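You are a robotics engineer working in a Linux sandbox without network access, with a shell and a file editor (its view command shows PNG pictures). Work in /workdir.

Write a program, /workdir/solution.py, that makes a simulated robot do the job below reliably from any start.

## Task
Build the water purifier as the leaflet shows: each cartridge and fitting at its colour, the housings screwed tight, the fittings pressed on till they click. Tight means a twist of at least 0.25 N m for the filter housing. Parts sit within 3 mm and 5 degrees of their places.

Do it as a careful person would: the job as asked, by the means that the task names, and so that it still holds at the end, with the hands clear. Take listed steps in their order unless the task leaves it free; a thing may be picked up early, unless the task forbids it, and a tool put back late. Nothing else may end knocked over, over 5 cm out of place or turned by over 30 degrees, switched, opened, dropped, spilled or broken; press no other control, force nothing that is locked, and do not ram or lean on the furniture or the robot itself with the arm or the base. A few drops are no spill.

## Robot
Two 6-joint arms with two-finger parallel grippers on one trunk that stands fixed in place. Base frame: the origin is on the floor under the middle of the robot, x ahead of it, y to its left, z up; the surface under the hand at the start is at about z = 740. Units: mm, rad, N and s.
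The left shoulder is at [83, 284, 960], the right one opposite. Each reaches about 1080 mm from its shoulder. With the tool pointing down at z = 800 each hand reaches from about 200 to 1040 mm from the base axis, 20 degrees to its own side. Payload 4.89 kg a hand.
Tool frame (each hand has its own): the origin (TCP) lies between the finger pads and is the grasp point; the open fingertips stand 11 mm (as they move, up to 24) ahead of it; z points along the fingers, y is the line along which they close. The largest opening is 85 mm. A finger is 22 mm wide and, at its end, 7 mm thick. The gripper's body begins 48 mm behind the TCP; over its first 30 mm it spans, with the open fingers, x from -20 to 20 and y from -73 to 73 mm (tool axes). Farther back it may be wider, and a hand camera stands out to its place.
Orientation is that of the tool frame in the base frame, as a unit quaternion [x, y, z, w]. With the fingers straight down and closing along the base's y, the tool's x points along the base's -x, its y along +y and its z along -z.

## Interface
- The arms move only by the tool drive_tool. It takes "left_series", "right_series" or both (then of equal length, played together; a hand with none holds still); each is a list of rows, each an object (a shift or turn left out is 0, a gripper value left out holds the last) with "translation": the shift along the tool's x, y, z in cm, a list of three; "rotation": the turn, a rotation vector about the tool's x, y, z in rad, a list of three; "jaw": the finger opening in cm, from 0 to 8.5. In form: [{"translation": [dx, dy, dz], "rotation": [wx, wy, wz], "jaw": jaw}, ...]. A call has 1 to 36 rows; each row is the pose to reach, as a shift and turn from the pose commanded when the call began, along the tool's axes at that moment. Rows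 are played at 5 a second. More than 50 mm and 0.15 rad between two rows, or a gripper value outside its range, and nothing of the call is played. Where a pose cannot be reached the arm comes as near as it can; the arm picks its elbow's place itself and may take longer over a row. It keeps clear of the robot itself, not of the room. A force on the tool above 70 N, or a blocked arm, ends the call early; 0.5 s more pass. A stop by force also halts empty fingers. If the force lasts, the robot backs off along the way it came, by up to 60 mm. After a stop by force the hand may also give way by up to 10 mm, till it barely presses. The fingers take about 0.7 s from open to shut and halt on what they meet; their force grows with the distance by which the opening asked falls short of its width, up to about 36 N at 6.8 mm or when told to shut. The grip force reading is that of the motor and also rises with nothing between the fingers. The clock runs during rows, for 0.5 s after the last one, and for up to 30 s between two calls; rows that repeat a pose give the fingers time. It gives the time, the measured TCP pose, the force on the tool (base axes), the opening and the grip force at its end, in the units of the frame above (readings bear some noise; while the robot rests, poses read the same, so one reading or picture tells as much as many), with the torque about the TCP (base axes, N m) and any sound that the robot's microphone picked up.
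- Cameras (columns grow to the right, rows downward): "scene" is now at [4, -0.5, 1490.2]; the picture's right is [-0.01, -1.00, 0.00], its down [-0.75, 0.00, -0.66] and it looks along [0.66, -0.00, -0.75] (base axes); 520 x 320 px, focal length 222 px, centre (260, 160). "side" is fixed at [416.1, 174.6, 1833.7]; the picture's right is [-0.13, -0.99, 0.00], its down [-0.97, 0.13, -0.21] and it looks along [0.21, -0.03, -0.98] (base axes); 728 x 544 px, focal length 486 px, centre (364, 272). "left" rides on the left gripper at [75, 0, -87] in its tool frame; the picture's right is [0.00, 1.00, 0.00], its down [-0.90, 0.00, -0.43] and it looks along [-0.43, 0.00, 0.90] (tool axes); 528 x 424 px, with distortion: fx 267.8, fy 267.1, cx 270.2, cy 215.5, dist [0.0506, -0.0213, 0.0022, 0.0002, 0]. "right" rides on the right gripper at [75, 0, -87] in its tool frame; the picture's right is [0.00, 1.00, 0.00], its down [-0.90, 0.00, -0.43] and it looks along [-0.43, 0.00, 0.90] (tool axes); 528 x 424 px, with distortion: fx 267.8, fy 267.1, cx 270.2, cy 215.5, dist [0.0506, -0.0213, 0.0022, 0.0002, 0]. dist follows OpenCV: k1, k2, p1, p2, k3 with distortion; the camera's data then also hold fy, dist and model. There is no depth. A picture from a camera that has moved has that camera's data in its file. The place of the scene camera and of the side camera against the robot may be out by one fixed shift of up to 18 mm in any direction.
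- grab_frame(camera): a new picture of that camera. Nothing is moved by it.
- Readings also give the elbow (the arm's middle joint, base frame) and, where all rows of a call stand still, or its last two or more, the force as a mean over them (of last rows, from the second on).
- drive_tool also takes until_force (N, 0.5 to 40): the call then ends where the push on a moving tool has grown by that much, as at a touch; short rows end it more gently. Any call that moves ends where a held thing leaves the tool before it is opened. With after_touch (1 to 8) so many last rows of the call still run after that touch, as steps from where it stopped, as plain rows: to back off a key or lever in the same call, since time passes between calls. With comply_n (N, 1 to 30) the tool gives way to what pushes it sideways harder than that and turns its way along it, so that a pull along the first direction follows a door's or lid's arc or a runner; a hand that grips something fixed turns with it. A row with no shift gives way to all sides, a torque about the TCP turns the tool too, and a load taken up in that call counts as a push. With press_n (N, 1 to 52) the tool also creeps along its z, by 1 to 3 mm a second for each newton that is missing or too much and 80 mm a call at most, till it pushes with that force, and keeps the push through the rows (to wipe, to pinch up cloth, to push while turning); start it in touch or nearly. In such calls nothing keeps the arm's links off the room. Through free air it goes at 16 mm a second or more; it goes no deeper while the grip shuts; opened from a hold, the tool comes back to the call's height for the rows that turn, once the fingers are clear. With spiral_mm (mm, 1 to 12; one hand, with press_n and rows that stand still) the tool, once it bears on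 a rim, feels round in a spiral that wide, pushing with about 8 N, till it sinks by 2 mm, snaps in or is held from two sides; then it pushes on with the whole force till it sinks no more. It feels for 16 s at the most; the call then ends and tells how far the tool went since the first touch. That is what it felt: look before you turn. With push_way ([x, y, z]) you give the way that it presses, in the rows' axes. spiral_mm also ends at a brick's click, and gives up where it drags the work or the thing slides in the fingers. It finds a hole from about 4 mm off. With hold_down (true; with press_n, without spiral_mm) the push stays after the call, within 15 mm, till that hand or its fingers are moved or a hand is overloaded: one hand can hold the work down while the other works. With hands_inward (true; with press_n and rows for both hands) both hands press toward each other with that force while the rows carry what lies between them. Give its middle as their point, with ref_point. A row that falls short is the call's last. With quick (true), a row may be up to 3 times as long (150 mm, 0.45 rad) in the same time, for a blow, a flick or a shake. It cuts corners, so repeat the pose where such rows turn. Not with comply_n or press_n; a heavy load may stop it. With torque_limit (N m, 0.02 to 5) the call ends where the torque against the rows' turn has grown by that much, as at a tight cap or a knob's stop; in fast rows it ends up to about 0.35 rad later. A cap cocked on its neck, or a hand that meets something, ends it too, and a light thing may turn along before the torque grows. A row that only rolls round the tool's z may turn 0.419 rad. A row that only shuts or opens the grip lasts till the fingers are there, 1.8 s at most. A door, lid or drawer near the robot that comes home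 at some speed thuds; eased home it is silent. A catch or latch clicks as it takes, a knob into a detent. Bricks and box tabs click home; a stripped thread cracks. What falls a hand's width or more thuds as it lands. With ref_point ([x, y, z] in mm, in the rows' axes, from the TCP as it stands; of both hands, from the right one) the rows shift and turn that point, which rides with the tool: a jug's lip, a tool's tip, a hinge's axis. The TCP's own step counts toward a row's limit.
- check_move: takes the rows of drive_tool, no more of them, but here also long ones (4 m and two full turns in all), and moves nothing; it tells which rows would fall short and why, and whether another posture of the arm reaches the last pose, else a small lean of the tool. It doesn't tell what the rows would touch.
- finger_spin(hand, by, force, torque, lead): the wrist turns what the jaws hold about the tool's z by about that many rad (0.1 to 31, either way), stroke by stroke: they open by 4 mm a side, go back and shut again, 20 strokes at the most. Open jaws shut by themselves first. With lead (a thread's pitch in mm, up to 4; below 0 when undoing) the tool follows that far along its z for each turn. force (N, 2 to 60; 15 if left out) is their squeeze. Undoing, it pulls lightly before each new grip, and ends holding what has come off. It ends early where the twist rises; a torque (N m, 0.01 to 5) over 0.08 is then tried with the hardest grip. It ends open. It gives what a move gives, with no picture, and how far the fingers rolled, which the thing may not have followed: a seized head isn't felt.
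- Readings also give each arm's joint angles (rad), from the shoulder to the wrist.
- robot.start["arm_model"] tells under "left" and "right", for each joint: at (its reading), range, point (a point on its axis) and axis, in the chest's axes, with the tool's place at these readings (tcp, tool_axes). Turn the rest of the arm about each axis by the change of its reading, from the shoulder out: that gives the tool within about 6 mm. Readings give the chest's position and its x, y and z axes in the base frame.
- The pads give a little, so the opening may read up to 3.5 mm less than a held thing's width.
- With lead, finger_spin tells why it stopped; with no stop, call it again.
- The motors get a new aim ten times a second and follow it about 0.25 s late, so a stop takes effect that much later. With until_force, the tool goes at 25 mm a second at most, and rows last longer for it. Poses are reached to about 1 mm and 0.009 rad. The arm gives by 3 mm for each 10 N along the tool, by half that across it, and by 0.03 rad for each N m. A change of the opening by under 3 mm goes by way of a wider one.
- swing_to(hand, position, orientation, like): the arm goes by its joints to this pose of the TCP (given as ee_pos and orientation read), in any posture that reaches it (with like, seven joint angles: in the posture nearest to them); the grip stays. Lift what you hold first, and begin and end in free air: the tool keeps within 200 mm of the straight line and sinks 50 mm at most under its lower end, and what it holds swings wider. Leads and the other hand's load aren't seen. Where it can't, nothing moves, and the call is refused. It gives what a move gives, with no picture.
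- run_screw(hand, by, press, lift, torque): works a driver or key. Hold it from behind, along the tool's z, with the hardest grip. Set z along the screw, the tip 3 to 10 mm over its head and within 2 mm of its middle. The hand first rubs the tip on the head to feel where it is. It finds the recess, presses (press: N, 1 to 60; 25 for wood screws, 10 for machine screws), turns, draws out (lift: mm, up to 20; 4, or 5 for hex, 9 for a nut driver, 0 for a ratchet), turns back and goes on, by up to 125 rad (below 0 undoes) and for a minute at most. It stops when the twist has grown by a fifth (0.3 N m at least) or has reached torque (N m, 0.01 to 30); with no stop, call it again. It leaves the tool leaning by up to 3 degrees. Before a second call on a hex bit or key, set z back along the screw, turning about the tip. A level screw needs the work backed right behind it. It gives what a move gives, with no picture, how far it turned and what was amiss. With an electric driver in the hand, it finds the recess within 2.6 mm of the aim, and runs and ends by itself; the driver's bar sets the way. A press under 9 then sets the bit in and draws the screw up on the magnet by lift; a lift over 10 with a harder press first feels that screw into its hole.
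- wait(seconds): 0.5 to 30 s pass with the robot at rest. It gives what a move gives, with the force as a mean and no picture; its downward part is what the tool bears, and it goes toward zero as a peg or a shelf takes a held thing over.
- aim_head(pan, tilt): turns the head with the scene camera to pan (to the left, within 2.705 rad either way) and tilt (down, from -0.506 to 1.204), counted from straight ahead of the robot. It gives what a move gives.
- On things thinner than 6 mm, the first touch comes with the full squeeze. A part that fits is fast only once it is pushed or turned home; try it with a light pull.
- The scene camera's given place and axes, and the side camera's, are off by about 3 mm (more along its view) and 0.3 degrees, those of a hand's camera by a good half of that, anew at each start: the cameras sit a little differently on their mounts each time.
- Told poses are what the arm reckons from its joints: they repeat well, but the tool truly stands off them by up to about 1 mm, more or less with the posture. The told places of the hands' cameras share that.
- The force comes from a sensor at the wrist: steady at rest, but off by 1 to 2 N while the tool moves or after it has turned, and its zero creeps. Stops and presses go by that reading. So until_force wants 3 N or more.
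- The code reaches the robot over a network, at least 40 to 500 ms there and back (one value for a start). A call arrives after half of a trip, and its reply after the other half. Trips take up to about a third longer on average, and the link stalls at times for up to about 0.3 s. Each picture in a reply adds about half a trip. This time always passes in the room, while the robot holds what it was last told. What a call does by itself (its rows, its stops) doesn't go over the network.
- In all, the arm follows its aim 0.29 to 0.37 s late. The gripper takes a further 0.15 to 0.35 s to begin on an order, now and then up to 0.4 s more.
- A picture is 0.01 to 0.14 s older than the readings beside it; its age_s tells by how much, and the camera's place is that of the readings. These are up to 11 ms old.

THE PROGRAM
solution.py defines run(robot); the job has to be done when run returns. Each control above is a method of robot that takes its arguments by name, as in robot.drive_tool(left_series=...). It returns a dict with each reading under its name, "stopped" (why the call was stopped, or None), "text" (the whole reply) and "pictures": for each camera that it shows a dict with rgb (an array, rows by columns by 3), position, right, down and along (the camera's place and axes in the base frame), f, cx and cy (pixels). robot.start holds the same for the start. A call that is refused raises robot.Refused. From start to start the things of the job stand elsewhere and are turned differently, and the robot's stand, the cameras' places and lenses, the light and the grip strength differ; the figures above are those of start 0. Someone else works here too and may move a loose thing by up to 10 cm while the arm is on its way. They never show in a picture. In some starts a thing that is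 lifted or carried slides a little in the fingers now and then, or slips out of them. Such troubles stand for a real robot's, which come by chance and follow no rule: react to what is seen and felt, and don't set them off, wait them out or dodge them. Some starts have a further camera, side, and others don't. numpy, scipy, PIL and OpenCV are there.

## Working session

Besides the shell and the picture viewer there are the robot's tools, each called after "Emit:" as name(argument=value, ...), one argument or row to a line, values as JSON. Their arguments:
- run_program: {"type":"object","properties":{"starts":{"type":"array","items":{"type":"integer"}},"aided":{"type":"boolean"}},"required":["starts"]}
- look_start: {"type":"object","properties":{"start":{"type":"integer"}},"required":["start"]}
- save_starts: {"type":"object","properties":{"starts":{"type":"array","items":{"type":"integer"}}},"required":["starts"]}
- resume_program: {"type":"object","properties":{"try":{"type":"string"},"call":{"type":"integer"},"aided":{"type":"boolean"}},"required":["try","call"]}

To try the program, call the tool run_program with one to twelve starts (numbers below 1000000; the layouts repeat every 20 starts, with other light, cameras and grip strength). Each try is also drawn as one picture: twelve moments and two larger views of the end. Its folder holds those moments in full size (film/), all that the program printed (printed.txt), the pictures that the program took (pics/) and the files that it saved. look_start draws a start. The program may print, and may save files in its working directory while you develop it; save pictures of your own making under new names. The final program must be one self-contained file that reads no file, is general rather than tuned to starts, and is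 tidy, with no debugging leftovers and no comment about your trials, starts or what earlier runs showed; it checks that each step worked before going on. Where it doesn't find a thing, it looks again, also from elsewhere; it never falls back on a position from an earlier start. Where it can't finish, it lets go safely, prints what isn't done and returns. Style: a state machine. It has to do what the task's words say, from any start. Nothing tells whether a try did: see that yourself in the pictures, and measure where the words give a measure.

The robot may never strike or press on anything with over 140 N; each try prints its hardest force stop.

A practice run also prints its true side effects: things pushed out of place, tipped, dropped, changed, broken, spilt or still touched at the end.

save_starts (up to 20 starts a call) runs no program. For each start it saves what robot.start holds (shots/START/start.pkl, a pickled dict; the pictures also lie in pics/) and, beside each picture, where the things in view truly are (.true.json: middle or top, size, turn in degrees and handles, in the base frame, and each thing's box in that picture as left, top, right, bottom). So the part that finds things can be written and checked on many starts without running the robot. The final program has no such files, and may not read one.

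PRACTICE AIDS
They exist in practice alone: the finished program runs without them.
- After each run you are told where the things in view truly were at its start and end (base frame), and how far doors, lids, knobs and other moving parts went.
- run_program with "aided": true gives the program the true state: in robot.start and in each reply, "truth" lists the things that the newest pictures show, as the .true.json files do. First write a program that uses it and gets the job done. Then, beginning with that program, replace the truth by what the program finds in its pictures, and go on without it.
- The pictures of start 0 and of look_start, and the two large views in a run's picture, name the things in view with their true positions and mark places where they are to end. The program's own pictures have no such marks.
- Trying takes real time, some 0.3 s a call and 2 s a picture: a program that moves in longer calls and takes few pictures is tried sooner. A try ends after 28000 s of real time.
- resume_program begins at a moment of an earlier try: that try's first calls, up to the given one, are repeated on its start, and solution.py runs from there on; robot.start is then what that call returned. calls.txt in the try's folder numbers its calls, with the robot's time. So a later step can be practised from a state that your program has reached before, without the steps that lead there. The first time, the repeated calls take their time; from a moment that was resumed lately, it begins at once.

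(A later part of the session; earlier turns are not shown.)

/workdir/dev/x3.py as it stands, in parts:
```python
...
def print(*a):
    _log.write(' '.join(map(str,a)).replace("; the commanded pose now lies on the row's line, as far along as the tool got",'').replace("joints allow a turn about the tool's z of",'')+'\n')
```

```bash
cd /workdir && cat dev/truth.py && python dev/truth.py | head -60; cat dev/x4.py | head -120; ls runs/007_start0 runs/008_start21
```

```text
import json,glob,pickle
def things(s):
    out=[]
    for f in glob.glob(f'/workdir/shots/{s}/pics/*.true.json'):
        for t in json.load(open(f))['things']:
            if not any(o['name']==t['name'] and o['centre']==t['centre'] for o in out): out.append(t)
    return sorted(out,key=lambda t:t['name'])
if __name__=='__main__':
  for s in range(20):
    d=pickle.load(open(f'/workdir/shots/{s}/start.pkl','rb'))
    print('==',s,list(d['pictures']),d['left_ee_pos'],d['right_ee_pos'],d['chest position'],d['head pan, tilt'])
    print('; '.join(f"{t['name'].split()[0][:4]}{t['name'].split()[1][:4]} {[int(x) for x in t['centre']]} {int(t['yaw'])}"+(f" T{t['tilt']}" if t['tilt'] else '') for t in things(s)))
== 0 ['scene', 'right', 'left', 'side'] [658.8, 385.4, 991.1] [529.5, -183.8, 1060.4] [-0.2, -0.1, 959.6] [-0.005, 0.852]
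carbcart [702, -194, 789] -66; filthous [746, 429, 801] 162; filthous [894, 392, 797] -177; filthous [763, 315, 801] 135; inleelbo [568, -206, 760] -131; membcart [810, -284, 789] 77; presgaug [940, -232, 754] 48; puribase [670, 44, 768] -96; sealring [583, 430, 754] -90; sealring [583, 340, 754] -90; sealring [583, 250, 754] -90; sedicart [678, -341, 789] -142; tapknob [552, -56, 753] 41; topbung [492, 265, 750] -3; topbung [528, 37, 750] -106; topbung [821, 55, 750] 159
== 1 ['scene', 'right', 'left', 'side'] [658.5, 436.7, 1019.6] [616.9, -129.2, 1043.1] [-0.2, 0.0, 960.1] [0.08, 0.857]
carbcart [692, -182, 789] 29; filthous [867, 474, 797] -161; filthous [696, 393, 801] 38; filthous [752, 287, 801] 33; inleelbo [470, -258, 756] 154; membcart [766, -262, 789] -56; presgaug [590, -227, 758] -118; puribase [633, 41, 768] -100; sealring [533, 430, 754] -90; sealring [533, 340, 754] -90; sealring [533, 250, 754] -90; sedicart [708, -460, 785] 165; tapknob [487, -53, 753] -145 T180; topbung [737, 211, 754] 31; topbung [483, 154, 750] -90; topbung [632, 569, 750] 48
== 2 ['scene', 'right', 'left', 'side'] [533.5, 170.8, 1061.9] [506.5, -240.1, 1091.7] [-0.0, 0.0, 960.0] [-0.122, 0.792]
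carbcart [766, -372, 789] -164; filthous [775, 312, 797] 27; filthous [809, 151, 801] 15; filthous [795, 41, 801] -53; inleelbo [645, -421, 760] 149; membcart [1008, -433, 785] 122; presgaug [582, -136, 754] -59; puribase [763, -160, 768] -90; sealring [633, 230, 754] -90; sealring [633, 140, 754] -90; sealring [633, 50, 754] -90; sedicart [818, -533, 789] 89; tapknob [562, -360, 753] 51; topbung [587, 316, 750] 65; topbung [899, -22, 750] 171; topbung [666, -217, 750] 124
== 3 ['scene', 'right', 'left', 'side'] [570.2, 352.0, 1020.5] [533.2, -173.0, 1087.2] [0.0, -0.0, 959.9] [-0.044, 0.834]
carbcart [786, -349, 789] -127; filthous [794, 300, 801] 40; filthous [670, 147, 801] 115; filthous [785, 84, 801] -22; inleelbo [531, -453, 760] 48; membcart [755, -487, 789] 32; presgaug [606, -21, 754] -179; puribase [738, -106, 768] -87; sealring [586, 277, 754] -89; sealring [588, 187, 754] -89; sealring [589, 97, 754] -89; sedicart [909, -483, 785] 38; tapknob [594, -209, 753] 86; topbung [486, 57, 750] -30; topbung [676, 303, 754] -167; topbung [511, 229, 750] 27
== 4 ['scene', 'right', 'left', 'side'] [526.4, 527.6, 1055.5] [468.9, 67.8, 1058.3] [-0.0, 0.2, 960.1] [0.037, 0.908]
carbcart [561, -139, 789] -56; filthous [754, 405, 797] -177; filthous [530, 387, 801] -10; filthous [524, 297, 801] -163; inleelbo [401, -267, 760] 108; membcart [795, -264, 785] -42; presgaug [396, -453, 754] -55; puribase [540, 65, 768] -20; sealring [433, 430, 754] -90; sealring [433, 340, 754] -90; sealring [433, 250, 754] -90; sedicart [535, -327, 789] -115; tapknob [363, 126, 753] 8; topbung [347, 178, 750] -44; topbung [524, 522, 750] 155; topbung [560, 462, 754] 141
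== 5 ['scene', 'right', 'left', 'side'] [626.3, 422.0, 1069.1] [555.5, -216.0, 1043.0] [0.0, 0.0, 960.0] [-0.073, 0.918]
carbcart [568, -231, 789] -108; filthous [791, 371, 797] -148; filthous [662, 318, 801] 144; filthous [659, 193, 801] -34; inleelbo [677, -211, 760] 47; membcart [644, -277, 789] 51; presgaug [759, -413, 755] -85 T65; puribase [566, -45, 768] 0; sealring [483, 380, 754] -90; sealring [483, 290, 754] -90; sealring [483, 200, 754] -90; sedicart [536, -408, 789] -101; tapknob [421, -328, 757] -57; topbung [401, 239, 750] -29; topbung [398, 313, 750] -145; topbung [569, 88, 750] 107
== 6 ['scene', 'right', 'left', 'side'] [575.8, 237.7, 1089.2] [679.4, -222.1, 1012.8] [-0.0, 0.0, 960.1] [-0.281, 0.728]
carbcart [807, -328, 789] -170; filthous [745, 377, 797] -148; filthous [749, 166, 801] 128; filthous [1019, 173, 797] -95; inleelbo [683, -611, 756] 155; membcart [926, -399, 785] 31; presgaug [562, -493, 754] 41; puribase [716, -128, 768] -2; sealring [618, 253, 754] -92; sealring [614, 163, 754] -92; sealring [610, 73, 754] -92; sedicart [772, -644, 785] -120; tapknob [548, -437, 753] 30; topbung [670, 186, 754] 174; topbung [822, 96, 754] 105; topbung [736, 289, 754] 174
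== 7 ['scene', 'right', 'left', 'side'] [654.6, 322.6, 1016.5] [629.8, -313.3, 1082.4] [0.1, -0.1, 960.2] [-0.091, 0.86]
carbcart [677, -368, 789] 92; filthous [664, 230, 801] 88; filthous [855, 138, 797] -33; filthous [675, 86, 801] -176; inleelbo [529, -583, 756] -137; membcart [709, -439, 789] -65; presgaug [435, -433, 758] -114; puribase [588, -110, 768] 116; sealring [483, 280, 754] -90; sealring [483, 190, 754] -90; sealring [483, 100, 754] -90; sedicart [650, -465, 789] -178; tapknob [672, -606, 753] -101; topbung [506, 375, 750] 60; topbung [398, 188, 752] -86 T90; topbung [548, 65, 754] 38
== 8 ['scene', 'right', 'left', 'side'] [625.0, 203.8, 1063.9] [616.6, -245.7, 1034.7] [0.1, -0.1, 960.1] [-0.099, 0.817]
carbcart [755, -438, 789] 27; filthous [1005, 211, 797] 148; filthous [806, 183, 801] 85; filthous [774, 41, 801] -76; inleelbo [552, -246, 756] -55; membcart [984, -476, 785] 153; presgaug [776, -339, 758] -132; puribase [736, -176, 768] -17; sealring [633, 230, 754] -90; sealring [633, 140, 754] -90; sealring [633, 50, 754] -90; sedicart [902, -664, 785] 88; tapknob [696, -580, 757] -120; topbung [550, 73, 750] 130; topbung [641, 337, 750] -121; topbung [740, 326, 750] -133
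== 9 ['scene', 'right', 'left', 'side'] [540.5, 433.0, 1007.4] [558.0, -57.6, 1029.7] [-0.1, 0.3, 960.1] [0.042, 0.829]
carbcart [760, -223, 789] 172; filthous [713, 378, 801] 144; filthous [720, 276, 801] 145; filthous [791, 178, 801] 28; inleelbo [587, -211, 760] -63; membcart [737, -383, 789] -4; presgaug [508, -395, 754] 104; puribase [629, -3, 768] 175; sealring [563, 357, 754] -87; sealring [568, 267, 754] -87; sealring [572, 177, 754] -87; sedicart [934, -499, 785] -89; tapknob [607, -110, 753] 91; topbung [866, 354, 750] -111; topbung [671, 519, 750] -107; topbung [674, 145, 754] 139
== 10 ['scene', 'right', 'left', 'side'] [468.4, 308.5, 998.7] [543.7, -134.5, 1085.3] [-0.1, -0.0, 960.2] [-0.208, 0.852]
carbcart [818, -383, 785] -98; filthous [875, 251, 797] -113; filthous [746, 214, 801] -59; filthous [757, 94, 801] -74; inleelbo [450, -178, 756] -87; membcart [713, -531, 789] -62; presgaug [551, -603, 758] -137; puribase [632, -141, 768] -163; sealring [536, 223, 754] -89; sealring [537, 133, 754] -89; sealring [537, 43, 754] -89; sedicart [879, -577, 785] -34; tapknob [562, -293, 753] -145; topbung [691, 347, 750] -20; topbung [545, 335, 750] -131; topbung [459, 157, 750] -102
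== 11 ['scene', 'right', 'left', 'side'] [548.6, 443.3, 1065.7] [615.2, -76.8, 998.7] [-0.1, -0.1, 959.9] [0.154, 0.908]
carbcart [665, -166, 789] 149; filthous [704, 446, 801] 174; filthous [589, 382, 801] -130; filthous [637, 265, 801] -144; inleelbo [548, -205, 760] 172; membcart [794, -220, 785] 69; presgaug [723, -144, 758] -94; puribase [599, 47, 768] 4; sealring [483, 430, 754] -90; sealring [483, 340, 754] -90; sealring [483, 250, 754] -90; sedicart [825, -359, 785] 89; tapknob [399, -181, 753] 62; topbung [767, 427, 750] 121; topbung [455, 514, 750] -6; topbung [640, 182, 750] 150
== 12 ['scene', 'right', 'left', 'side'] [682.3, 357.2, 1019.8] [663.8, -175.3, 1006.0] [0.1, -0.1, 959.9] [-0.056, 0.777]
carbcart [778, -252, 789] 102; filthous [761, 341, 801] 43; filthous [703, 256, 801] 171; filthous [832, 183, 801] -72; inleelbo [733, -467, 760] -71; membcart [856, -340, 789] 123; presgaug [633, -231, 758] -170; puribase [793, -67, 768] -84; sealring [610, 329, 754] -85; sealring [617, 240, 754] -85; sealring [625, 151, 754] -85; sedicart [795, -456, 789] 123; tapknob [578, -122, 753] 23; topbung [630, 3, 750] 113; topbung [641, 52, 750] 108; topbung [830, 391, 754] -131
== 13 ['scene', 'right', 'left', 'side'] [649.7, 234.8, 1073.3] [605.1, -246.4, 1026.7] [0.1, -0.2, 960.0] [-0.208, 0.941]
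carbcart [586, -314, 789] 162; filthous [577, 267, 801] -112; filthous [643, 116, 801] -169; filthous [554, 83, 801] 105; inleelbo [701, -397, 756] 88; membcart [588, -501, 789] -108; presgaug [493, -604, 754] -90; puribase [563, -173, 768] -175; sealring [416, 264, 754] -89; sealring [418, 174, 754] -89; sealring [420, 84, 754] -89; sedicart [577, -601, 785] 4; tapknob [366, -311, 757] 76; topbung [595, 392, 750] 166; topbung [665, 245, 754] 69; topbung [446, -44, 750] -20
== 14 ['scene', 'right', 'left', 'side'] [502.9, 443.8, 990.0] [555.6, -72.6, 1064.9] [0.0, 0.1, 960.0] [0.105, 0.946]
carbcart [632, -261, 789] 39; filthous [585, 449, 801] 142; filthous [633, 340, 801] -90; filthous [633, 250, 801] -90; inleelbo [368, -231, 756] 171; membcart [597, -362, 789] -128; presgaug [413, -7, 754] 20; puribase [549, 45, 768] -96; sealring [433, 430, 754] -90; sealring [433, 340, 754] -90; sealring [433, 250, 754] -90; sedicart [769, -410, 785] 176; tapknob [399, -66, 753] 117; topbung [710, 364, 750] -92; topbung [348, 461, 752] -95 T90; topbung [364, 287, 751] -47 T9
== 15 ['scene', 'right', 'left', 'side'] [520.6, 210.1, 1002.8] [603.3, -235.0, 1049.6] [-0.0, -0.2, 959.9] [-0.023, 0.89]
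carbcart [590, -283, 789] 129; filthous [553, 466, 797] 16; filthous [627, 235, 801] -91; filthous [595, 151, 801] 27; inleelbo [382, -159, 756] 35; membcart [656, -362, 789] 44; presgaug [419, -370, 758] -107; puribase [518, -65, 768] -94; sealring [429, 328, 754] -91; sealring [427, 238, 754] -91; sealring [426, 148, 754] -91; sedicart [782, -494, 785] -148; tapknob [514, -549, 753] -22; topbung [545, 275, 754] -127; topbung [673, 52, 750] 18; topbung [785, 195, 750] 124
== 16 ['scene', 'right', 'left', 'side'] [604.5, 350.1, 1003.3] [543.8, -136.1, 1004.9] [0.1, 0.0, 960.2] [-0.012, 0.93]
carbcart [654, -205, 789] 178; filthous [642, 346, 801] 112; filthous [617, 263, 801] -93; filthous [557, 186, 801] 86; inleelbo [525, -394, 760] -2; membcart [654, -339, 789] -39; presgaug [442, -193, 758] -58; puribase [507, -11, 768] -17; sealring [423, 364, 754] -93; sealring [418, 275, 754] -93; sealring [412, 185, 754] -93; sedicart [620, -509, 785] 159; tapknob [580, -250, 757] 22; topbung [716, 303, 750] 42; topbung [472, 157, 754] -51; topbung [637, 497, 750] 95
== 17 ['scene', 'right', 'left', 'side'] [574.6, 151.3, 1082.0] [590.8, -321.7, 1091.3] [0.0, -0.0, 960.0] [-0.305, 0.916]
carbcart [647, -355, 789] 83; filthous [582, 179, 801] -127; filthous [711, 132, 801] -123; filthous [665, 39, 801] 45; inleelbo [476, -246, 756] -131; membcart [665, -455, 789] -176; presgaug [443, -456, 758] -52; puribase [637, -162, 768] -98; sealring [483, 230, 754] -90; sealring [483, 140, 754] -90; sealring [483, 50, 754] -90; sedicart [528, -568, 789] -42; tapknob [448, -152, 753] 61; topbung [580, 271, 754] -86; topbung [413, -47, 750] -180; topbung [467, -94, 750] -38
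== 18 ['scene', 'right', 'left', 'side'] [522.0, 389.6, 1066.8] [595.7, -196.2, 1042.4] [-0.0, -0.0, 959.9] [0.023, 0.864]
carbcart [733, -143, 785] 151; filthous [672, 505, 797] -59; filthous [857, 370, 797] -63; filthous [792, 272, 797] 100; inleelbo [672, -400, 760] 33; membcart [643, -269, 789] 138; presgaug [663, -449, 758] 173; puribase [592, 8, 768] 170; sealring [481, 374, 754] -90; sealring [482, 284, 754] -90; sealring [482, 194, 754] -90; sedicart [482, -289, 789] 82; tapknob [744, -403, 753] 24; topbung [599, 395, 754] -73; topbung [623, 161, 754] -154; topbung [397, 251, 752] -91 T90
== 19 ['scene', 'right', 'left', 'side'] [579.4, 255.4, 1051.1] [656.6, -361.4, 1095.5] [0.1, -0.0, 959.9] [-0.059, 0.784]
carbcart [845, -302, 789] -4; filthous [945, 283, 797] 58; filthous [749, 186, 801] -156; filthous [833, 150, 801] -90; inleelbo [720, -565, 756] 152; membcart [810, -363, 789] 93; presgaug [845, -446, 758] -22; puribase [837, -67, 768] -88; sealring [633, 330, 754] -90; sealring [633, 240, 754] -90; sealring [633, 150, 754] -90; sedicart [941, -536, 785] -120; tapknob [778, -582, 753] 166; topbung [585, 18, 750] -72; topbung [959, 201, 750] -9; topbung [617, -90, 750] -44
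def both(x,pl,pr):
    ser={}; n=1
    for h,p in (('left',pl),('right',pr)): n=max(n,int(np.ceil(np.linalg.norm(np.array(p)-x.pose(h)[0])/48)))
    for h,p in (('left',pl),('right',pr)):
        p0,R0=x.pose(h); d=R0.T@(np.array(p,float)-p0); w=Rot.from_matrix(R0.T@DOWN).as_rotvec()
        ser[h+'_series']=[{'translation':list(d*i/n/10),'rotation':list(w*i/n)} for i in list(range(1,n+1))+[n]]
    o=x.call('drive_tool',**ser)
    if o['stopped']: print(o['text'])
def run(robot):
    x=XX(robot); t0=time.time()
    pickle.dump(robot.start,open('start.pkl','wb'))
    L=[(480,420),(740,400),(720,140),(480,110)]; R=[(720,-160),(480,-150),(480,-450),(740,-450)]
    for k,(l,r) in enumerate(zip(L,R)):
        both(x,(*l,1100),(*r,1100)); x.shot('left',f'sl{k}'); x.shot('right',f'sr{k}')
    print(t0,time.time()-t0,x.last['t'])
runs/007_start0:
calls.txt
elbow_b.pkl
elbow_b.png
elbow_c.pkl
elbow_c.png
film
film.png
gauge_b.pkl
gauge_b.png
gauge_c.pkl
gauge_c.png
knob_b.pkl
knob_b.png
knob_c.pkl
knob_c.png
log.txt
pics
printed.txt
solution.py
spout_b.pkl
spout_b.png
spout_c.pkl
spout_c.png

runs/008_start21:
calls.txt
film
film.png
pics
printed.txt
sl0.pkl
sl0.png
sl1.pkl
sl1.png
sl2.pkl
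sl2.png
sl3.pkl
sl3.png
solution.py
sr0.pkl
sr0.png
sr1.pkl
sr1.png
sr2.pkl
sr2.png
sr3.pkl
sr3.png
start.pkl
```

View /workdir/start0/pics/000_side.png

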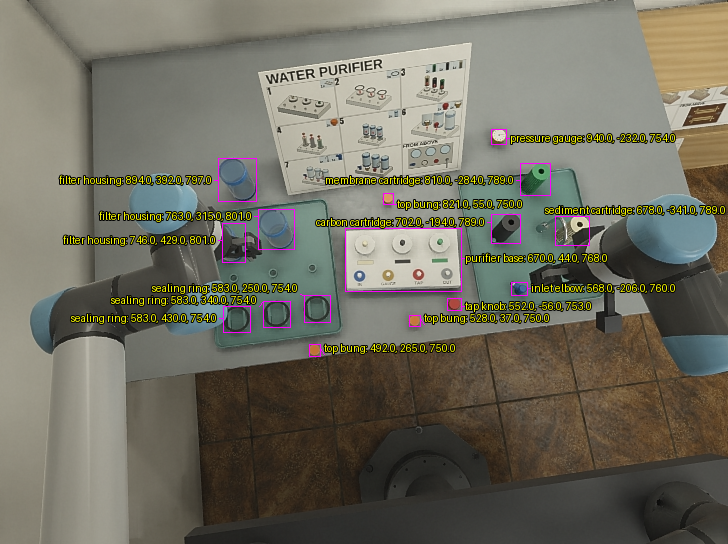

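```bash
cd /workdir && cat dev/x3.py dev/x3a.py dev/x3b.py dev/x3c.py | cut -c1-260; cat dev/x5.py | cut -c1-260
```

```text
import pickle
SIDE=turn(-np.pi/2*Y)
M_=dict(
 bung=Body([Turned([(4.5,0),(5.4,1),(5.4,10.3)],ORANGE),Turned([(11.75,10.3),(11.75,19.9),(11.3,20.4)],ORANGE)]),
 ring=Body([Turned([(24.7,0),(28.7,0),(29.75,1.8),(28.7,3.6),(24.7,3.6),(23.7,1.8)],DARK,hollow=True)]),
 carb=Body([Turned([(19.6,0),(19.6,90.6)],DARK)],[disc_mark(90.6*Z,6.3,DARK)]),
 hous=Body([Turned([(29.2,0),(29.2,112.5),(26.7,115)],BLUE)],[band_mark(29.2,9,Z,BLUE),band_mark(29.2,97,-Z,BLUE),band_mark(29.2,109,Z,BLUE)]),
 knob=Body([Turned([(9,0),(9,13.5)],RED),Turned([(13.6,13.5),(13.6,25.5),(11.5,27.6)],RED)]),
)
cal=pickle.load(open('/workdir/dev/cal0.pkl','rb'))
class Ex(XX):
    def T(s,h):
        p,R=s.pose(h); T=np.eye(4); T[:3,:3]=R; T[:3,3]=p; return T
    def look(s,h,name):
        o=s.shot(h,name); T=s.T(h)
        return View(o['pictures'][h],T@cal[h][0],np.array([110.,113,110]),T,s.last[h+'_width'])
    def tr(s,*names):
        print('    truth',[(t['name'][:6],t['centre'],t['yaw'],t['tilt'],t['foot_top_z']) for t in s.last['truth'] if any(n in t['name'] for n in names)])
    def pickplace(s,h,name,src,dst,depth,wid,tn,yaw=0,force=6,hover=20,squeeze=8,yaw0=0):
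        b=M_[name]; R0=Rz(yaw0)@DOWN
        gz=b.height-depth+tip_ahead(wid)
        p,_=s.pose(h); s.move(h,[p[0],p[1],1000]); s.move(h,[src[0],src[1],1000],R0,jaw=85)
        s.move(h,np.add(src,[0,0,b.height+50]),hold=1)
        v=s.look(h,name+'_a'); P,q=fit(b,shift(src),[v],freedom([X,Y])); src=P[:3,3]; print(name,'at',src,q)
        s.say(s.move(h,src+[0,0,b.height+35],R0,jaw=min(85,wid+14)),h,'hover')
        s.say(s.move(h,src+gz*Z,R0,step=12),h,'down'); print('   want',src+gz*Z)
        s.say(s.jaw(h,wid-squeeze),h,'shut'); s.tr(tn)
        s.say(s.rel(h,[0,0,20],n=3),h,'lift'); s.tr(tn)
        zc=900+gz
        s.move(h,[src[0],src[1],zc]); R=Rz(yaw)@DOWN
        s.move(h,[dst[0],dst[1],zc],R); s.move(h,dst+(gz+hover)*Z,R,hold=1)
        v=s.look(h,name+'_b'); T=s.T(h)
        Bp,q=fit(BASE,cal[h][1],[v],freedom([X,Y],[Z])); print('  base',Bp[:3,3]-cal[h][1][:3,3],q)
        P0=shift(T[:3,3]+T[:3,2]*gz)
        for ways in (freedom([T[:3,0]]),freedom([T[:3,0],T[:3,1]]),freedom([T[:3,0],T[:3,2]],[T[:3,1]]),freedom([X,Y,Z],[X,Y])):
            P,q=fit(b,P0,[v],ways); print('  inhand',P[:3,3]-P0[:3,3],np.degrees(P[:2,2]),round(q,2))
        s.say(s.move(h,dst+(gz+hover)*Z,R),h,'fine'); print('   want',dst+gz*Z); s.tr(tn)
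        s.say(s.move(h,dst+(gz-5)*Z,R,step=2,until_force=force),h,'insert'); s.tr(tn,'base')
_log=open('log.txt','w',buffering=1)
def print(*a):
    _log.write(' '.join(map(str,a)).replace("; the commanded pose now lies on the row's line, as far along as the tool got",'').replace("joints allow a turn about the tool's z of",'')+'\n')
def run(robot):
    x=Ex(robot); x.move('right',[450,-400,1050],DOWN)
    B=cal['left'][1]; h='left'
    x.pickplace(h,'ring',(583,250,752.7),apply(B,[0,BOSS_Y,DECK]),6,59,'ring',-6,hover=30,squeeze=5)
    x.say(x.jaw(h,70),h,'open'); x.rel(h,[0,0,70],n=4); x.tr('ring'); x.look(h,'ring_c')
    x.move(h,[690,44,1000]); x.move(h,[500,350,1050],DOWN)
    B=cal['right'][1]; h='right'
    x.pickplace(h,'carb',(702,-194,744.1),apply(B,[0,BOSS_Y,BOSS_TOP]),30,39,'carbon',-6)
    x.say(x.rel(h,n=8,press_n=20),h,'press'); x.tr('carbon')
    x.say(x.jaw(h,60),h,'open'); x.rel(h,[0,0,70],n=4); x.tr('carbon'); x.look(h,'carb_c')
    x.move(h,[690,44,1000]); x.move(h,[500,-350,1050],DOWN)
    B=cal['left'][1]; h='left'
    x.pickplace(h,'bung',(528,37,739.7),apply(B,[0,BOSS_Y,BOSS_TOP+80]),9,24,'bung',-6,hover=16)
    x.say(x.rel(h,n=8,press_n=20),h,'press'); x.tr('bung')
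    x.say(x.jaw(h,60),h,'open'); x.rel(h,[0,0,50],n=4); x.tr('bung','carbon'); x.look(h,'bung_c')
    x.pickplace(h,'hous',(763,315,743.7),apply(B,[0,BOSS_Y,DECK+3+40]),28,58,'hous',-6,hover=75)
    x.say(x.rel(h,[0,0,-40],n=20,until_force=6),h,'down'); x.tr('hous'); x.look(h,'hous_c')
def run(robot):
    x=Ex(robot); h='left'; x.call('wait',seconds=.5); t0=time.time()
    o=x.call('finger_spin',hand=h,by=16,force=15,lead=3); x.say(o,h,'spin'); x.tr('hous','base'); print(x.last['left_joint angles'],time.time()-t0)
    j=x.last['left_joint angles'][6]
    x.say(x.rel(h,w=[0,0,2-j],n=14),h,'back'); x.say(x.jaw(h,50),h,'shut')
    o=x.rel(h,d=[0,0,-2],w=[0,0,-4],n=36,torque_limit=0.15); x.say(o,h,'turn'); x.tr('hous','base'); print(x.last['left_joint angles'],time.time()-t0)
    for k in range(10):
        o=x.rel(h,w=[0,0,-.04],n=1,hold=2); x.say(o,h,'step'); x.tr('hous','base'); print(x.last['left_joint angles'][6])
    print(time.time()-t0)
def spoutline(h0,h1,R,drop):
    a=np.linspace(0,np.pi,34)
    return np.vstack([spaced((0,0,h0),(0,0,h1),3),np.stack([0*a,-R+R*np.cos(a),h1+R*np.sin(a)],1),spaced((0,-2*R,h1),(0,-2*R,h1-drop),3)])
def go(x,h,T,**k): return x.move(h,T[:3,3],T[:3,:3],**k)
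def fitting(x,h,name,P,G,wid,i,tn):
    B=cal[h][1]; Q=B@shift(PEG_X[i],PEG_Y,DECK)
    p,_=x.pose(h); x.move(h,[p[0],p[1],960]); T=P@G
    go(x,h,placed(T,[T[0,3],T[1,3],960]),jaw=wid+16); go(x,h,shift(0,0,30)@T); x.say(go(x,h,T,step=12),h,name+' down'); print('  want',T[:3,3])
    x.say(x.jaw(h,0),h,'shut'); x.tr(tn)
    x.say(go(x,h,shift(0,0,25)@T,step=8),h,'lift'); x.tr(tn)
    go(x,h,shift(0,0,150)@T); T=Q@G; go(x,h,shift(0,0,120)@T); x.say(go(x,h,shift(0,0,30)@T),h,'hover'); x.look(h,name+'_b')
    x.say(go(x,h,shift(0,0,20)@T,step=5),h,'fine'); print('  want',T[:3,3])
    x.say(go(x,h,shift(0,0,-3)@T,step=2,until_force=6),h,'insert'); x.tr(tn)
    for f in (12,20,30,40):
        o=x.rel(h,n=6,press_n=f); x.say(o,h,f'press{f}'); x.tr(tn)
        if 'click' in o['text']: print(o['text'],list(o)); break
    x.say(x.jaw(h,wid+16),h,'open'); x.rel(h,[0,0,80],n=4); x.jaw(h,85); x.tr(tn); x.look(h,name+'_c')
def run(robot):
    x=Ex(robot); h='right'
    def G(zt,w,yaw,dx=0,dy=0): return shift(dx,dy,zt+tip_ahead(w))@turn(deg(yaw)*Z)@FINGERS_DOWN
    fitting(x,h,'knob',shift(552,-56.8,740.1)@turn(deg(-96)*Z),G(11,27,90),27,2,'knob')
    fitting(x,h,'elbow',shift(563.9,-211.3,744.1)@turn(deg(-130.5)*Z),G(13,32,90,-7),32,0,'elbow')
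    fitting(x,h,'spout',shift(699.9,-290.3,744.1)@turn(deg(-90)*Z),G(76,8,90,0,-4),8,3,'spout')
    fitting(x,h,'gauge',shift(940,-232,740.1)@turn(deg(-96)*Z),G(13,34,90),34,1,'gauge')
def run(robot):
    x=XX(robot); h='right'; x.move(h,[600,-300,1050],DOWN)
    def tr(tag,d,w,n,**k):
        t=x.last['t']; t0=time.time()
        try:
            o=x.rel(h,d,w,n,**k); print(tag,'ok',round(o['t']-t,1),round(time.time()-t0,1),o[h+'_ee_pos'],o[h+'_orientation'],o[h+'_joint angles'][6],o['stopped'])
        except robot.Refused as e: print(tag,'refused',e)
    tr('roll',[0,0,0],[0,0,2],5)
    tr('roll+shift',[100,100,0],[0,0,-2],5)
    tr('roll+shift+tilt.002',[-100,-100,0],[.01,0,2],5)
    tr('roll+tilt.01',[0,0,0],[.05,0,-2],5)
    tr('roll+tilt.04',[0,0,0],[.2,0,2],5)
    x.move(h,[600,-300,1050],DOWN)
    for k in range(3): tr('down',[0,0,-20],[0,0,0],1)
    for k in range(4): tr('side',[.4,0,-2],[0,0,0],1)
    for k in range(4): tr('side',[0,.4,0],[0,0,0],1)
    tr('fast',[0,240,0],[0,0,0],5); tr('rest',[0,0,0],[0,0,0],1)
    tr('fast',[0,-240,0],[0,0,0],5,hold=1); tr('rest',[0,0,0],[0,0,0],1)
```

```bash
cd /workdir && cut -c1-330 runs/007_start0/log.txt | head -70; python -c "
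import pickle
d=pickle.load(open('shots/0/start.pkl','rb'))
print(d['arm_model'])"
```

```text
[knob down] t=6.6 p=[552.0, -57.2, 775.1] F=[-0.1, 0.3, 1.3] T=[-0.05, -0.02, 0.01] w=42.8 g=0.1 stop=None | right : [2.443, -3.491]
  want [552.   -56.8  775.07]
[shut] t=8.7 p=[552.0, -57.2, 775.3] F=[0.0, 0.1, 1.0] T=[0.0, -0.01, 0.0] w=28.1 g=36.1 stop=None | right : [2.443, -3.491]
    truth [('tap kn', [552.0, -57.0, 754.0], 41.0, 0, [740.0, 767.0])]
[lift] t=10.2 p=[551.6, -56.6, 800.2] F=[0.1, 0.4, -0.1] T=[-0.06, 0.01, -0.02] w=28.1 g=35.8 stop=None | right : [2.443, -3.491]
    truth [('tap kn', [552.0, -57.0, 778.0], 41.0, 0, [765.0, 792.0])]
[hover] t=14.6 p=[626.1, 13.6, 837.7] F=[0.2, 0.2, 1.0] T=[-0.03, 0.01, 0.03] w=28.1 g=36.2 stop=None | right : [2.443, -3.491]
[fine] t=16.2 p=[626.6, 13.8, 827.2] F=[0.0, 0.6, 1.0] T=[-0.07, -0.02, 0.02] w=28.1 g=35.7 stop=None | right : [2.443, -3.491]
  want [626.28  13.71 807.05]
STOP stopped in row 12 (right hand): the force on the tool changed by as much as was asked
[insert] t=19.5 p=[626.2, 14.1, 807.9] F=[0.4, -0.2, 0.7] T=[0.04, 0.05, -0.01] w=28.1 g=35.5 stop=stopped in row 12 (right hand): the force on the tool changed by as much as was asked | right : [2.443, -3.491] | heard: snap | stopped in row 12 (right hand): the force on the tool changed by as much as was asked
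    truth [('tap kn', [626.0, 14.0, 786.0], 41.0, 0, [772.0, 799.0])]
[press12] t=21.5 p=[626.2, 14.0, 807.8] F=[-2.1, 1.7, 10.2] T=[-0.07, 0.07, -0.02] w=28.1 g=36.0 stop=None | right : [2.443, -3.491]
    truth [('tap kn', [626.0, 14.0, 786.0], 41.0, 0, [772.0, 799.0])]
[press20] t=23.5 p=[626.2, 13.9, 807.8] F=[-5.2, -0.3, 21.4] T=[-0.12, 0.16, 0.0] w=28.1 g=36.0 stop=None | right : [2.443, -3.491]
    truth [('tap kn', [626.0, 14.0, 786.0], 41.0, 0, [772.0, 799.0])]
[press30] t=25.5 p=[626.5, 13.8, 806.5] F=[-6.3, -1.9, 27.4] T=[-0.04, 0.11, -0.05] w=28.1 g=35.2 stop=None | right : [2.443, -3.491]
    truth [('tap kn', [626.0, 14.0, 786.0], 41.0, 0, [772.0, 799.0])]
[press40] t=27.5 p=[627.8, 14.1, 797.1] F=[-3.1, -5.4, 31.5] T=[-0.06, 0.08, -0.03] w=27.6 g=35.7 stop=None | right : [2.443, -3.491]
    truth [('tap kn', [626.0, 14.0, 786.0], 41.0, 0, [772.0, 799.0])]
[open] t=29.3 p=[628.6, 13.8, 796.0] F=[-0.4, -0.6, -0.4] T=[0.07, -0.05, -0.01] w=42.8 g=0.1 stop=None | right : [2.443, -3.491]
    truth [('tap kn', [626.0, 14.0, 786.0], 41.0, 0, [772.0, 799.0])]
[elbow down] t=39.8 p=[568.5, -205.4, 781.1] F=[0.0, 0.6, 1.5] T=[-0.1, 0.01, 0.01] w=48.4 g=0.0 stop=None | right : [2.094, -3.84]
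  want [ 568.45 -205.98  780.67]
[shut] t=42.0 p=[568.6, -205.5, 780.9] F=[-0.6, -0.1, 1.5] T=[-0.02, -0.09, 0.02] w=32.4 g=36.0 stop=None | right : [2.094, -3.84]
    truth [('inlet ', [569.0, -206.0, 761.0], -131.0, 0, [744.0, 777.0])]
[lift] t=43.6 p=[568.1, -206.4, 805.2] F=[0.1, 0.8, 0.2] T=[-0.14, 0.02, 0.0] w=32.4 g=35.9 stop=None | right : [2.094, -3.84]
    truth [('inlet ', [568.0, -206.0, 785.0], -131.0, 0, [768.0, 802.0])]
[hover] t=49.4 p=[641.5, 152.8, 839.5] F=[-0.6, -0.2, 0.0] T=[0.0, -0.09, 0.0] w=32.4 g=35.6 stop=None | right : [2.269, -3.665]
[fine] t=51.0 p=[640.3, 152.9, 828.5] F=[-0.1, 0.1, -0.7] T=[-0.03, 0.0, 0.0] w=32.4 g=36.2 stop=None | right : [2.269, -3.665]
  want [640.89 152.89 808.65]
STOP stopped in row 12 (right hand): the force on the tool changed by as much as was asked
[insert] t=54.3 p=[640.7, 152.3, 809.2] F=[0.3, -1.8, -1.3] T=[-0.1, 0.0, -0.01] w=32.4 g=36.2 stop=stopped in row 12 (right hand): the force on the tool changed by as much as was asked | right : [2.269, -3.665] | heard: snap | stopped in row 12 (right hand): the force on the tool changed by as much as was asked
    truth [('inlet ', [641.0, 152.0, 789.0], -96.0, 0, [772.0, 805.0])]
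[press12] t=56.3 p=[640.7, 152.3, 809.2] F=[-3.4, -6.0, 11.7] T=[-0.21, 0.06, 0.04] w=32.4 g=36.1 stop=None | right : [2.269, -3.665]
    truth [('inlet ', [641.0, 152.0, 789.0], -96.0, 0, [772.0, 805.0])]
[press20] t=58.2 p=[640.7, 152.4, 809.1] F=[-5.0, -7.1, 19.5] T=[-0.31, 0.13, 0.07] w=32.4 g=35.7 stop=None | right : [2.269, -3.665]
    truth [('inlet ', [641.0, 152.0, 789.0], -96.0, 0, [772.0, 805.0])]
[press30] t=60.2 p=[640.8, 152.4, 809.0] F=[-7.8, -9.6, 30.8] T=[-0.41, 0.07, 0.13] w=32.4 g=36.2 stop=None | right : [2.269, -3.665]
    truth [('inlet ', [641.0, 152.0, 789.0], -96.0, 0, [772.0, 805.0])]
[press40] t=62.2 p=[641.0, 152.3, 808.5] F=[-9.6, -10.5, 39.0] T=[-0.57, 0.17, -0.02] w=32.4 g=35.3 stop=None | right : [2.269, -3.665]
    truth [('inlet ', [641.0, 152.0, 789.0], -96.0, 0, [772.0, 805.0])]
[open] t=64.5 p=[640.9, 152.2, 808.5] F=[0.4, 0.6, 0.5] T=[-0.09, 0.03, -0.01] w=48.0 g=0.1 stop=None | right : [2.269, -3.665]
    truth [('inlet ', [641.0, 152.0, 789.0], -96.0, 0, [772.0, 805.0])]
[spout down] t=75.2 p=[695.6, -290.8, 844.2] F=[0.3, -0.3, 0.6] T=[0.03, 0.04, 0.0] w=23.6 g=0.1 stop=None | right : [2.967, -2.967]
  want [ 695.9  -290.3   844.57]
[shut] t=76.8 p=[695.6, -290.7, 844.1] F=[0.4, 0.1, 0.4] T=[0.13, -0.01, 0.01] w=7.9 g=35.3 stop=None | right : [2.967, -2.967]
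    truth []
[lift] t=78.4 p=[695.6, -290.1, 869.4] F=[0.6, -0.1, -0.5] T=[0.02, 0.1, -0.02] w=7.9 g=35.5 stop=None | right : [2.967, -2.967]
    truth []
[hover] t=83.6 p=[616.0, -50.3, 902.9] F=[0.2, 0.2, 0.3] T=[-0.02, 0.0, -0.01] w=7.9 g=36.4 stop=None | right : [2.443, -3.491]
[fine] t=85.2 p=[615.9, -50.1, 892.5] F=[0.2, -0.1, -0.1] T=[0.01, 0.01, 0.0] w=7.9 g=35.8 stop=None | right : [2.443, -3.491]
  want [615.58 -49.98 872.56]
STOP stopped in row 8 (right hand): the force on the tool changed by as much as was asked
[insert] t=87.3 p=[616.0, -50.0, 883.7] F=[-0.2, -0.2, 1.1] T=[0.01, -0.04, 0.0] w=7.9 g=35.7 stop=stopped in row 8 (right hand): the force on the tool changed by as much as was asked | right : [2.443, -3.491] | stopped in row 8 (right hand): the force on the tool changed by as much as was asked
    truth []
[press12] t=89.3 p=[615.6, -49.6, 883.7] F=[-1.4, -0.3, 10.8] T=[-0.13, 0.17, -0.02] w=7.9 g=35.7 stop=None | right : [2.443, -3.491]
    truth []
[press20] t=91.3 p=[615.8, -49.9, 883.6] F=[-2.8, -0.7, 19.2] T=[0.04, 0.32, -0.01] w=7.9 g=35.6 stop=None | right : [2.443, -3.491]
    truth []
[press30] t=93.3 p=[616.3, -49.8, 883.4] F=[-3.2, -1.4, 28.8] T=[-0.05, 0.29, -0.01] w=7.9 g=36.2 stop=None | right : [2.443, -3.491]
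    truth []
[press40] t=95.3 p=[617.8, -49.5, 860.3] F=[4.8, 2.4, 10.5] T=[-0.02, -0.07, -0.01] w=7.9 g=35.9 stop=None | right : [2.443, -3.491] | heard: snap
    truth []
[open] t=97.5 p=[617.8, -49.5, 860.3] F=[0.1, 0.1, -0.3] T=[-0.03, 0.03, -0.01] w=23.6 g=0.0 stop=None | right : [2.443, -3.491]
    truth []
[gauge down] t=108.0 p=[939.6, -232.2, 776.7] F=[0.3, -0.3, -0.2] T=[0.05, 0.05, -0.01] w=50.4 g=0.0 stop=None | right : [2.793, -3.142]
  want [ 940.   -232.    776.48]
[shut] t=109.8 p=[939.6, -232.1, 776.8] F=[0.0, -0.1, -0.5] T=[0.01, 0.02, 0.0] w=0.0 g=28.3 stop=None | right : [2.793, -3.142]
    truth [('pressu', [970.0, -182.0, 754.0], 31.0, 0, [740.0, 769.0])]
{'left': {'at': [-0.16738, 0.27838, 0.0, 1.6455, 1.92405, 1.57097, -0.16703], 'range': [[-2.96706, 2.96706], [-1.65806, 1.95477], [0.0, 0.0], [0.03491, 2.86234], [-1.15192, 4.76475], [-2.96706, 2.96706], [-3.05433, 3.05433]], 'point': [[60.0, 420.0, 0.0], [83.0, 283.9, 0.0], [83.0, 283.9, 0.0], [176.3, 432.6, 408.6], [539.0, 493.8, 273.1], [560.2, 368.6, 273.1], [658.8, 385.3, 173.1]], 'axis': [[0.0, 0.0, -1.0], [-0.1666, 0.986, 0.0], [0.0, 0.0, 0.0], [-0.1666, 0.986, 0.0], [0.1666, -0.986, 0.0], [0.986, 0.1666, 0.0002], [-0.0002, -0.0003, 1.0]], 'slides': [False, False, False, False, False, False, False], 'tcp': [658.8, 385.3, 31.1], 'tool_axes': [[-1.0, -0.0004, -0.0002], [-0.0004, 1.0, 0.0003], [0.0002, 0.0003, -1.0]]}, 'right': {'at': [0.20892, 0.05794, 0.0, 1.72299, 1.78163, 1.57202, 0.20822], 'range': [[-2.96706, 2.96706], [-1.65806, 1.95477], [0.0, 0.0], [0.03491, 2.86234], [-1.15192, 4.76475], [-2.96706, 2.96706], [-3.05433, 3.05433]], 'point': [[60.0, -420.0, 0.0], [31.4, -285.0, 0.0], [31.4, -285.0, 0.0], [82.6, -408.0, 424.3], [457.7, -328.5, 342.5], [431.3, -204.3, 342.5], [529.3, -183.7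, 242.6]], 'axis': [[0.0, 0.0, 1.0], [-0.2074, 0.9783, 0.0], [0.0, 0.0, 0.0], [-0.2074, 0.9783, 0.0], [0.2074, -0.9783, 0.0], [-0.9783, -0.2074, -0.0007], [0.0009, -0.001, -1.0]], 'slides': [False, False, False, False, False, False, False], 'tcp': [529.4, -183.8, 100.5], 'tool_axes': [[-1.0, -0.0007, -0.0009], [-0.0007, 1.0, -0.001], [0.0009, -0.001, -1.0]]}}
```

```bash
cd /workdir && cut -c1-400 runs/006_start0/log.txt | head -24; echo; cut -c1-260 runs/005_start0/log.txt | head -24; grep -n "insert\|press\|down" runs/004_start0/log.txt | cut -c1-200
```

```text
[spin] t=191.4 p=[699.6, 41.2, 883.3] F=[-0.1, 0.4, -0.2] T=[-0.07, -0.02, -0.03] w=72.0 g=0.0 stop=None | fingers rolled: 16.005 | strokes: 7
    truth [('purifi', [670.0, 44.0, 768.0], -96.0, 0, [740.0, 797.0]), ('filter', [746.0, 429.0, 801.0], 162.0, 0, [744.0, 859.0]), ('filter', [894.0, 392.0, 797.0], -177.0, 0, [740.0, 855.0]), ('filter', [700.0, 41.0, 834.0], -68.0, 0, [776.0, 891.0])]
[0.351, 0.695, 0.0, 1.3, 2.002, 1.566, -0.044] 110.9277994632721
[back] t=195.1 p=[700.2, 40.9, 883.4] F=[1.0, -2.8, -0.5] T=[0.48, 0.21, 0.08] w=72.0 g=0.0 stop=None | left : [5.061, -1.047]
[shut] t=197.2 p=[700.0, 40.8, 883.5] F=[-0.4, -2.4, 0.1] T=[0.4, -0.42, 0.13] w=57.6 g=35.1 stop=None | left : [5.061, -1.047]
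[turn] t=203.5 p=[700.1, 40.2, 882.3] F=[-2.5, 4.7, -0.3] T=[-0.85, -0.54, -0.63] w=57.1 g=34.8 stop=stopped in row 29 (left hand): the torque grew by the amount asked; the commanded pose is now the measured one | left : [2.094, -3.84] | stopped in row 29 (left hand): the torque grew by the amount asked; the commanded pose is now the measured one
    truth [('purifi', [670.0, 44.0, 768.0], -96.0, 0, [740.0, 797.0]), ('filter', [746.0, 429.0, 801.0], 162.0, 0, [744.0, 859.0]), ('filter', [894.0, 392.0, 797.0], -177.0, 0, [740.0, 855.0]), ('filter', [700.0, 41.0, 832.0], 120.0, 0, [775.0, 890.0])]
[0.353, 0.7, 0.0, 1.293, 1.997, 1.564, -0.941] 142.07943987846375
[step] t=204.8 p=[699.6, 40.3, 882.3] F=[-3.6, 4.1, 0.2] T=[-0.8, -1.14, 0.56] w=57.1 g=33.1 stop=None | left : [2.094, -4.014]
    truth [('purifi', [670.0, 44.0, 769.0], -96.0, 0, [740.0, 797.0]), ('filter', [746.0, 429.0, 801.0], 162.0, 0, [744.0, 859.0]), ('filter', [894.0, 392.0, 797.0], -177.0, 0, [740.0, 855.0]), ('filter', [699.0, 40.0, 832.0], 119.0, 0, [775.0, 890.0])]
-0.939
[step] t=206.2 p=[699.6, 40.1, 882.3] F=[-4.6, 3.4, -0.2] T=[-0.73, -0.89, 0.86] w=57.1 g=34.0 stop=None | left : [1.92, -4.014]
    truth [('purifi', [670.0, 44.0, 769.0], -97.0, 0, [740.0, 797.0]), ('filter', [746.0, 429.0, 801.0], 162.0, 0, [744.0, 859.0]), ('filter', [894.0, 392.0, 797.0], -177.0, 0, [740.0, 855.0]), ('filter', [699.0, 40.0, 832.0], 118.0, 0, [775.0, 890.0])]
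-0.969
[step] t=207.6 p=[699.6, 39.9, 882.0] F=[-5.5, 0.8, -0.4] T=[-0.77, -0.47, 0.8] w=57.6 g=34.3 stop=None | left : [1.92, -4.014]
    truth [('purifi', [669.0, 44.0, 769.0], -97.0, 0, [740.0, 797.0]), ('filter', [746.0, 429.0, 801.0], 162.0, 0, [744.0, 859.0]), ('filter', [894.0, 392.0, 797.0], -177.0, 0, [740.0, 855.0]), ('filter', [699.0, 40.0, 832.0], 117.0, 0, [775.0, 890.0])]
-1.009
[step] t=209.0 p=[699.5, 39.7, 882.0] F=[-6.0, 1.3, -0.4] T=[-0.83, -0.54, 0.83] w=57.6 g=34.9 stop=None | left : [1.92, -4.014]
    truth [('purifi', [669.0, 44.0, 768.0], -97.0, 0, [740.0, 797.0]), ('filter', [746.0, 429.0, 801.0], 162.0, 0, [744.0, 859.0]), ('filter', [894.0, 392.0, 797.0], -177.0, 0, [740.0, 855.0]), ('filter', [699.0, 41.0, 832.0], 117.0, 0, [775.0, 890.0])]
-1.049
[step] t=210.4 p=[699.5, 39.4, 881.9] F=[-5.0, 0.5, -0.3] T=[-0.74, -0.37, 0.75] w=58.0 g=36.1 stop=None | left : [1.92, -4.189]
    truth [('purifi', [669.0, 45.0, 768.0], -97.0, 0, [740.0, 797.0]), ('filter', [746.0, 429.0, 801.0], 162.0, 0, [744.0, 859.0]), ('filter', [894.0, 392.0, 797.0], -177.0, 0, [740.0, 855.0]), ('filter', [699.0, 41.0, 832.0], 116.0, 0, [775.0, 890.0])]
-1.091
[step] t=211.8 p=[699.4, 39.4, 881.9] F=[-8.7, 0.8, 1.1] T=[-0.7, -0.74, 0.73] w=58.0 g=35.7 stop=None | left : [1.745, -4.189]

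[back] t=128.0 p=[698.3, 40.5, 889.5] F=[-4.5, -2.2, -0.7] T=[0.53, 0.19, -0.67] w=57.1 g=32.6 stop=None | left : [5.585, -0.349]
    truth [('filter', [746.0, 429.0, 801.0], 162.0, 0, [744.0, 859.0]), ('filter', [894.0, 392.0, 797.0], -177.0, 0, [740.0, 855.0]), ('filter', [702.0, 35.0, 841.0], 167.0, 0, [783.0, 898.0])]
[turn] t=134.0 p=[697.5, 43.2, 887.1] F=[-12.1, 11.0, 4.0] T=[-0.48, -0.52, -0.01] w=57.1 g=32.4 stop=None | left : [0.524, -5.585]
    truth [('purifi', [677.0, 31.0, 769.0], -62.0, 0, [740.0, 797.0]), ('filter', [746.0, 429.0, 801.0], 162.0, 0, [744.0, 859.0]), ('filter', [894.0, 392.0, 797.0], -177.0, 0, [740.0, 855.0]), ('filter', [704.0, 45.0, 839.0], -130.0, 0, [781.0, 896.0])]
[0.351, 0.691, 0.0, 1.293, 1.979, 1.566, -2.539]
[back] t=139.8 p=[699.2, 41.0, 885.7] F=[1.2, -3.1, 0.7] T=[0.53, 0.25, 0.1] w=70.3 g=0.1 stop=None | left : [5.585, -0.349]
[shut] t=142.1 p=[703.3, 44.3, 888.2] F=[9.1, 3.0, 2.8] T=[0.85, 0.05, 0.15] w=57.1 g=34.9 stop=None | left : [5.585, -0.349]
[turn] t=146.4 p=[703.1, 44.2, 885.7] F=[7.8, 10.0, 4.7] T=[-0.39, -0.45, -0.08] w=57.1 g=34.8 stop=None | left : [0.524, -5.585]
    truth [('purifi', [677.0, 30.0, 769.0], -63.0, 0, [740.0, 797.0]), ('filter', [746.0, 429.0, 801.0], 162.0, 0, [744.0, 859.0]), ('filter', [894.0, 392.0, 797.0], -177.0, 0, [740.0, 855.0]), ('filter', [703.0, 44.0, 836.0], -68.0, 0, [779.0, 894.0])]
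[0.349, 0.698, 0.0, 1.285, 1.986, 1.574, -2.548]
[back] t=151.8 p=[699.5, 40.7, 882.7] F=[1.2, -3.1, 0.4] T=[0.52, 0.24, 0.08] w=70.8 g=0.1 stop=None | left : [5.585, -0.349]
[shut] t=154.1 p=[703.3, 44.3, 885.4] F=[11.0, 3.6, 4.9] T=[0.74, 0.18, 0.05] w=58.0 g=35.4 stop=None | left : [5.585, -0.349]
[turn] t=158.9 p=[703.4, 44.6, 882.7] F=[7.6, 9.9, 5.9] T=[-0.22, -0.35, -0.08] w=58.0 g=35.7 stop=None | left : [0.524, -5.585]
    truth [('purifi', [676.0, 30.0, 768.0], -63.0, 0, [740.0, 797.0]), ('filter', [746.0, 429.0, 801.0], 162.0, 0, [744.0, 859.0]), ('filter', [894.0, 392.0, 797.0], -177.0, 0, [740.0, 855.0]), ('filter', [703.0, 44.0, 834.0], -5.0, 0, [776.0, 891.0])]
[0.347, 0.702, 0.0, 1.288, 1.993, 1.571, -2.545]
[back] t=164.7 p=[699.6, 41.4, 879.8] F=[0.9, -3.5, -0.1] T=[0.59, 0.21, 0.09] w=70.0 g=0.1 stop=None | left : [5.585, -0.349]
[shut] t=166.8 p=[702.9, 44.1, 882.2] F=[7.7, 4.2, 2.8] T=[0.56, 0.05, 0.05] w=58.0 g=34.9 stop=None | left : [5.585, -0.349]
[step] t=168.2 p=[702.9, 44.1, 882.1] F=[7.5, 3.9, 3.4] T=[0.71, -0.02, 0.07] w=58.0 g=35.0 stop=None | left : [5.585, -0.349]
    truth [('purifi', [676.0, 30.0, 768.0], -63.0, 0, [740.0, 797.0]), ('filter', [746.0, 429.0, 801.0], 162.0, 0, [744.0, 859.0]), ('filter', [894.0, 392.0, 797.0], -177.0, 0, [740.0, 855.0]), ('filter', [703.0, 44.0, 834.0], -7.0, 0, [776.0, 891.0])]
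[0.347, 0.703, 0.0, 1.288, 1.99, 1.569, 2.618]
[step] t=169.6 p=[702.9, 44.1, 882.1] F=[7.9, 3.4, 3.7] T=[0.79, 0.13, 0.11] w=58.0 g=34.8 stop=None | left : [5.585, -0.349]
    truth [('purifi', [676.0, 30.0, 768.0], -63.0, 0, [740.0, 797.0]), ('filter', [746.0, 429.0, 801.0], 162.0, 0, [744.0, 859.0]), ('filter', [894.0, 392.0, 797.0], -177.0, 0, [740.0, 855.0]), ('filter', [703.0, 44.0, 834.0], -9.0, 0, [776.0, 891.0])]
[0.347, 0.703, 0.0, 1.288, 1.99, 1.569, 2.592]
[step] t=171.0 p=[702.9, 44.1, 882.1] F=[8.3, 3.6, 3.0] T=[0.59, 0.14, 0.14] w=58.0 g=35.4 stop=None | left : [5.585, -0.349]grep: runs/004_start0/log.txt: No such file or directory
```

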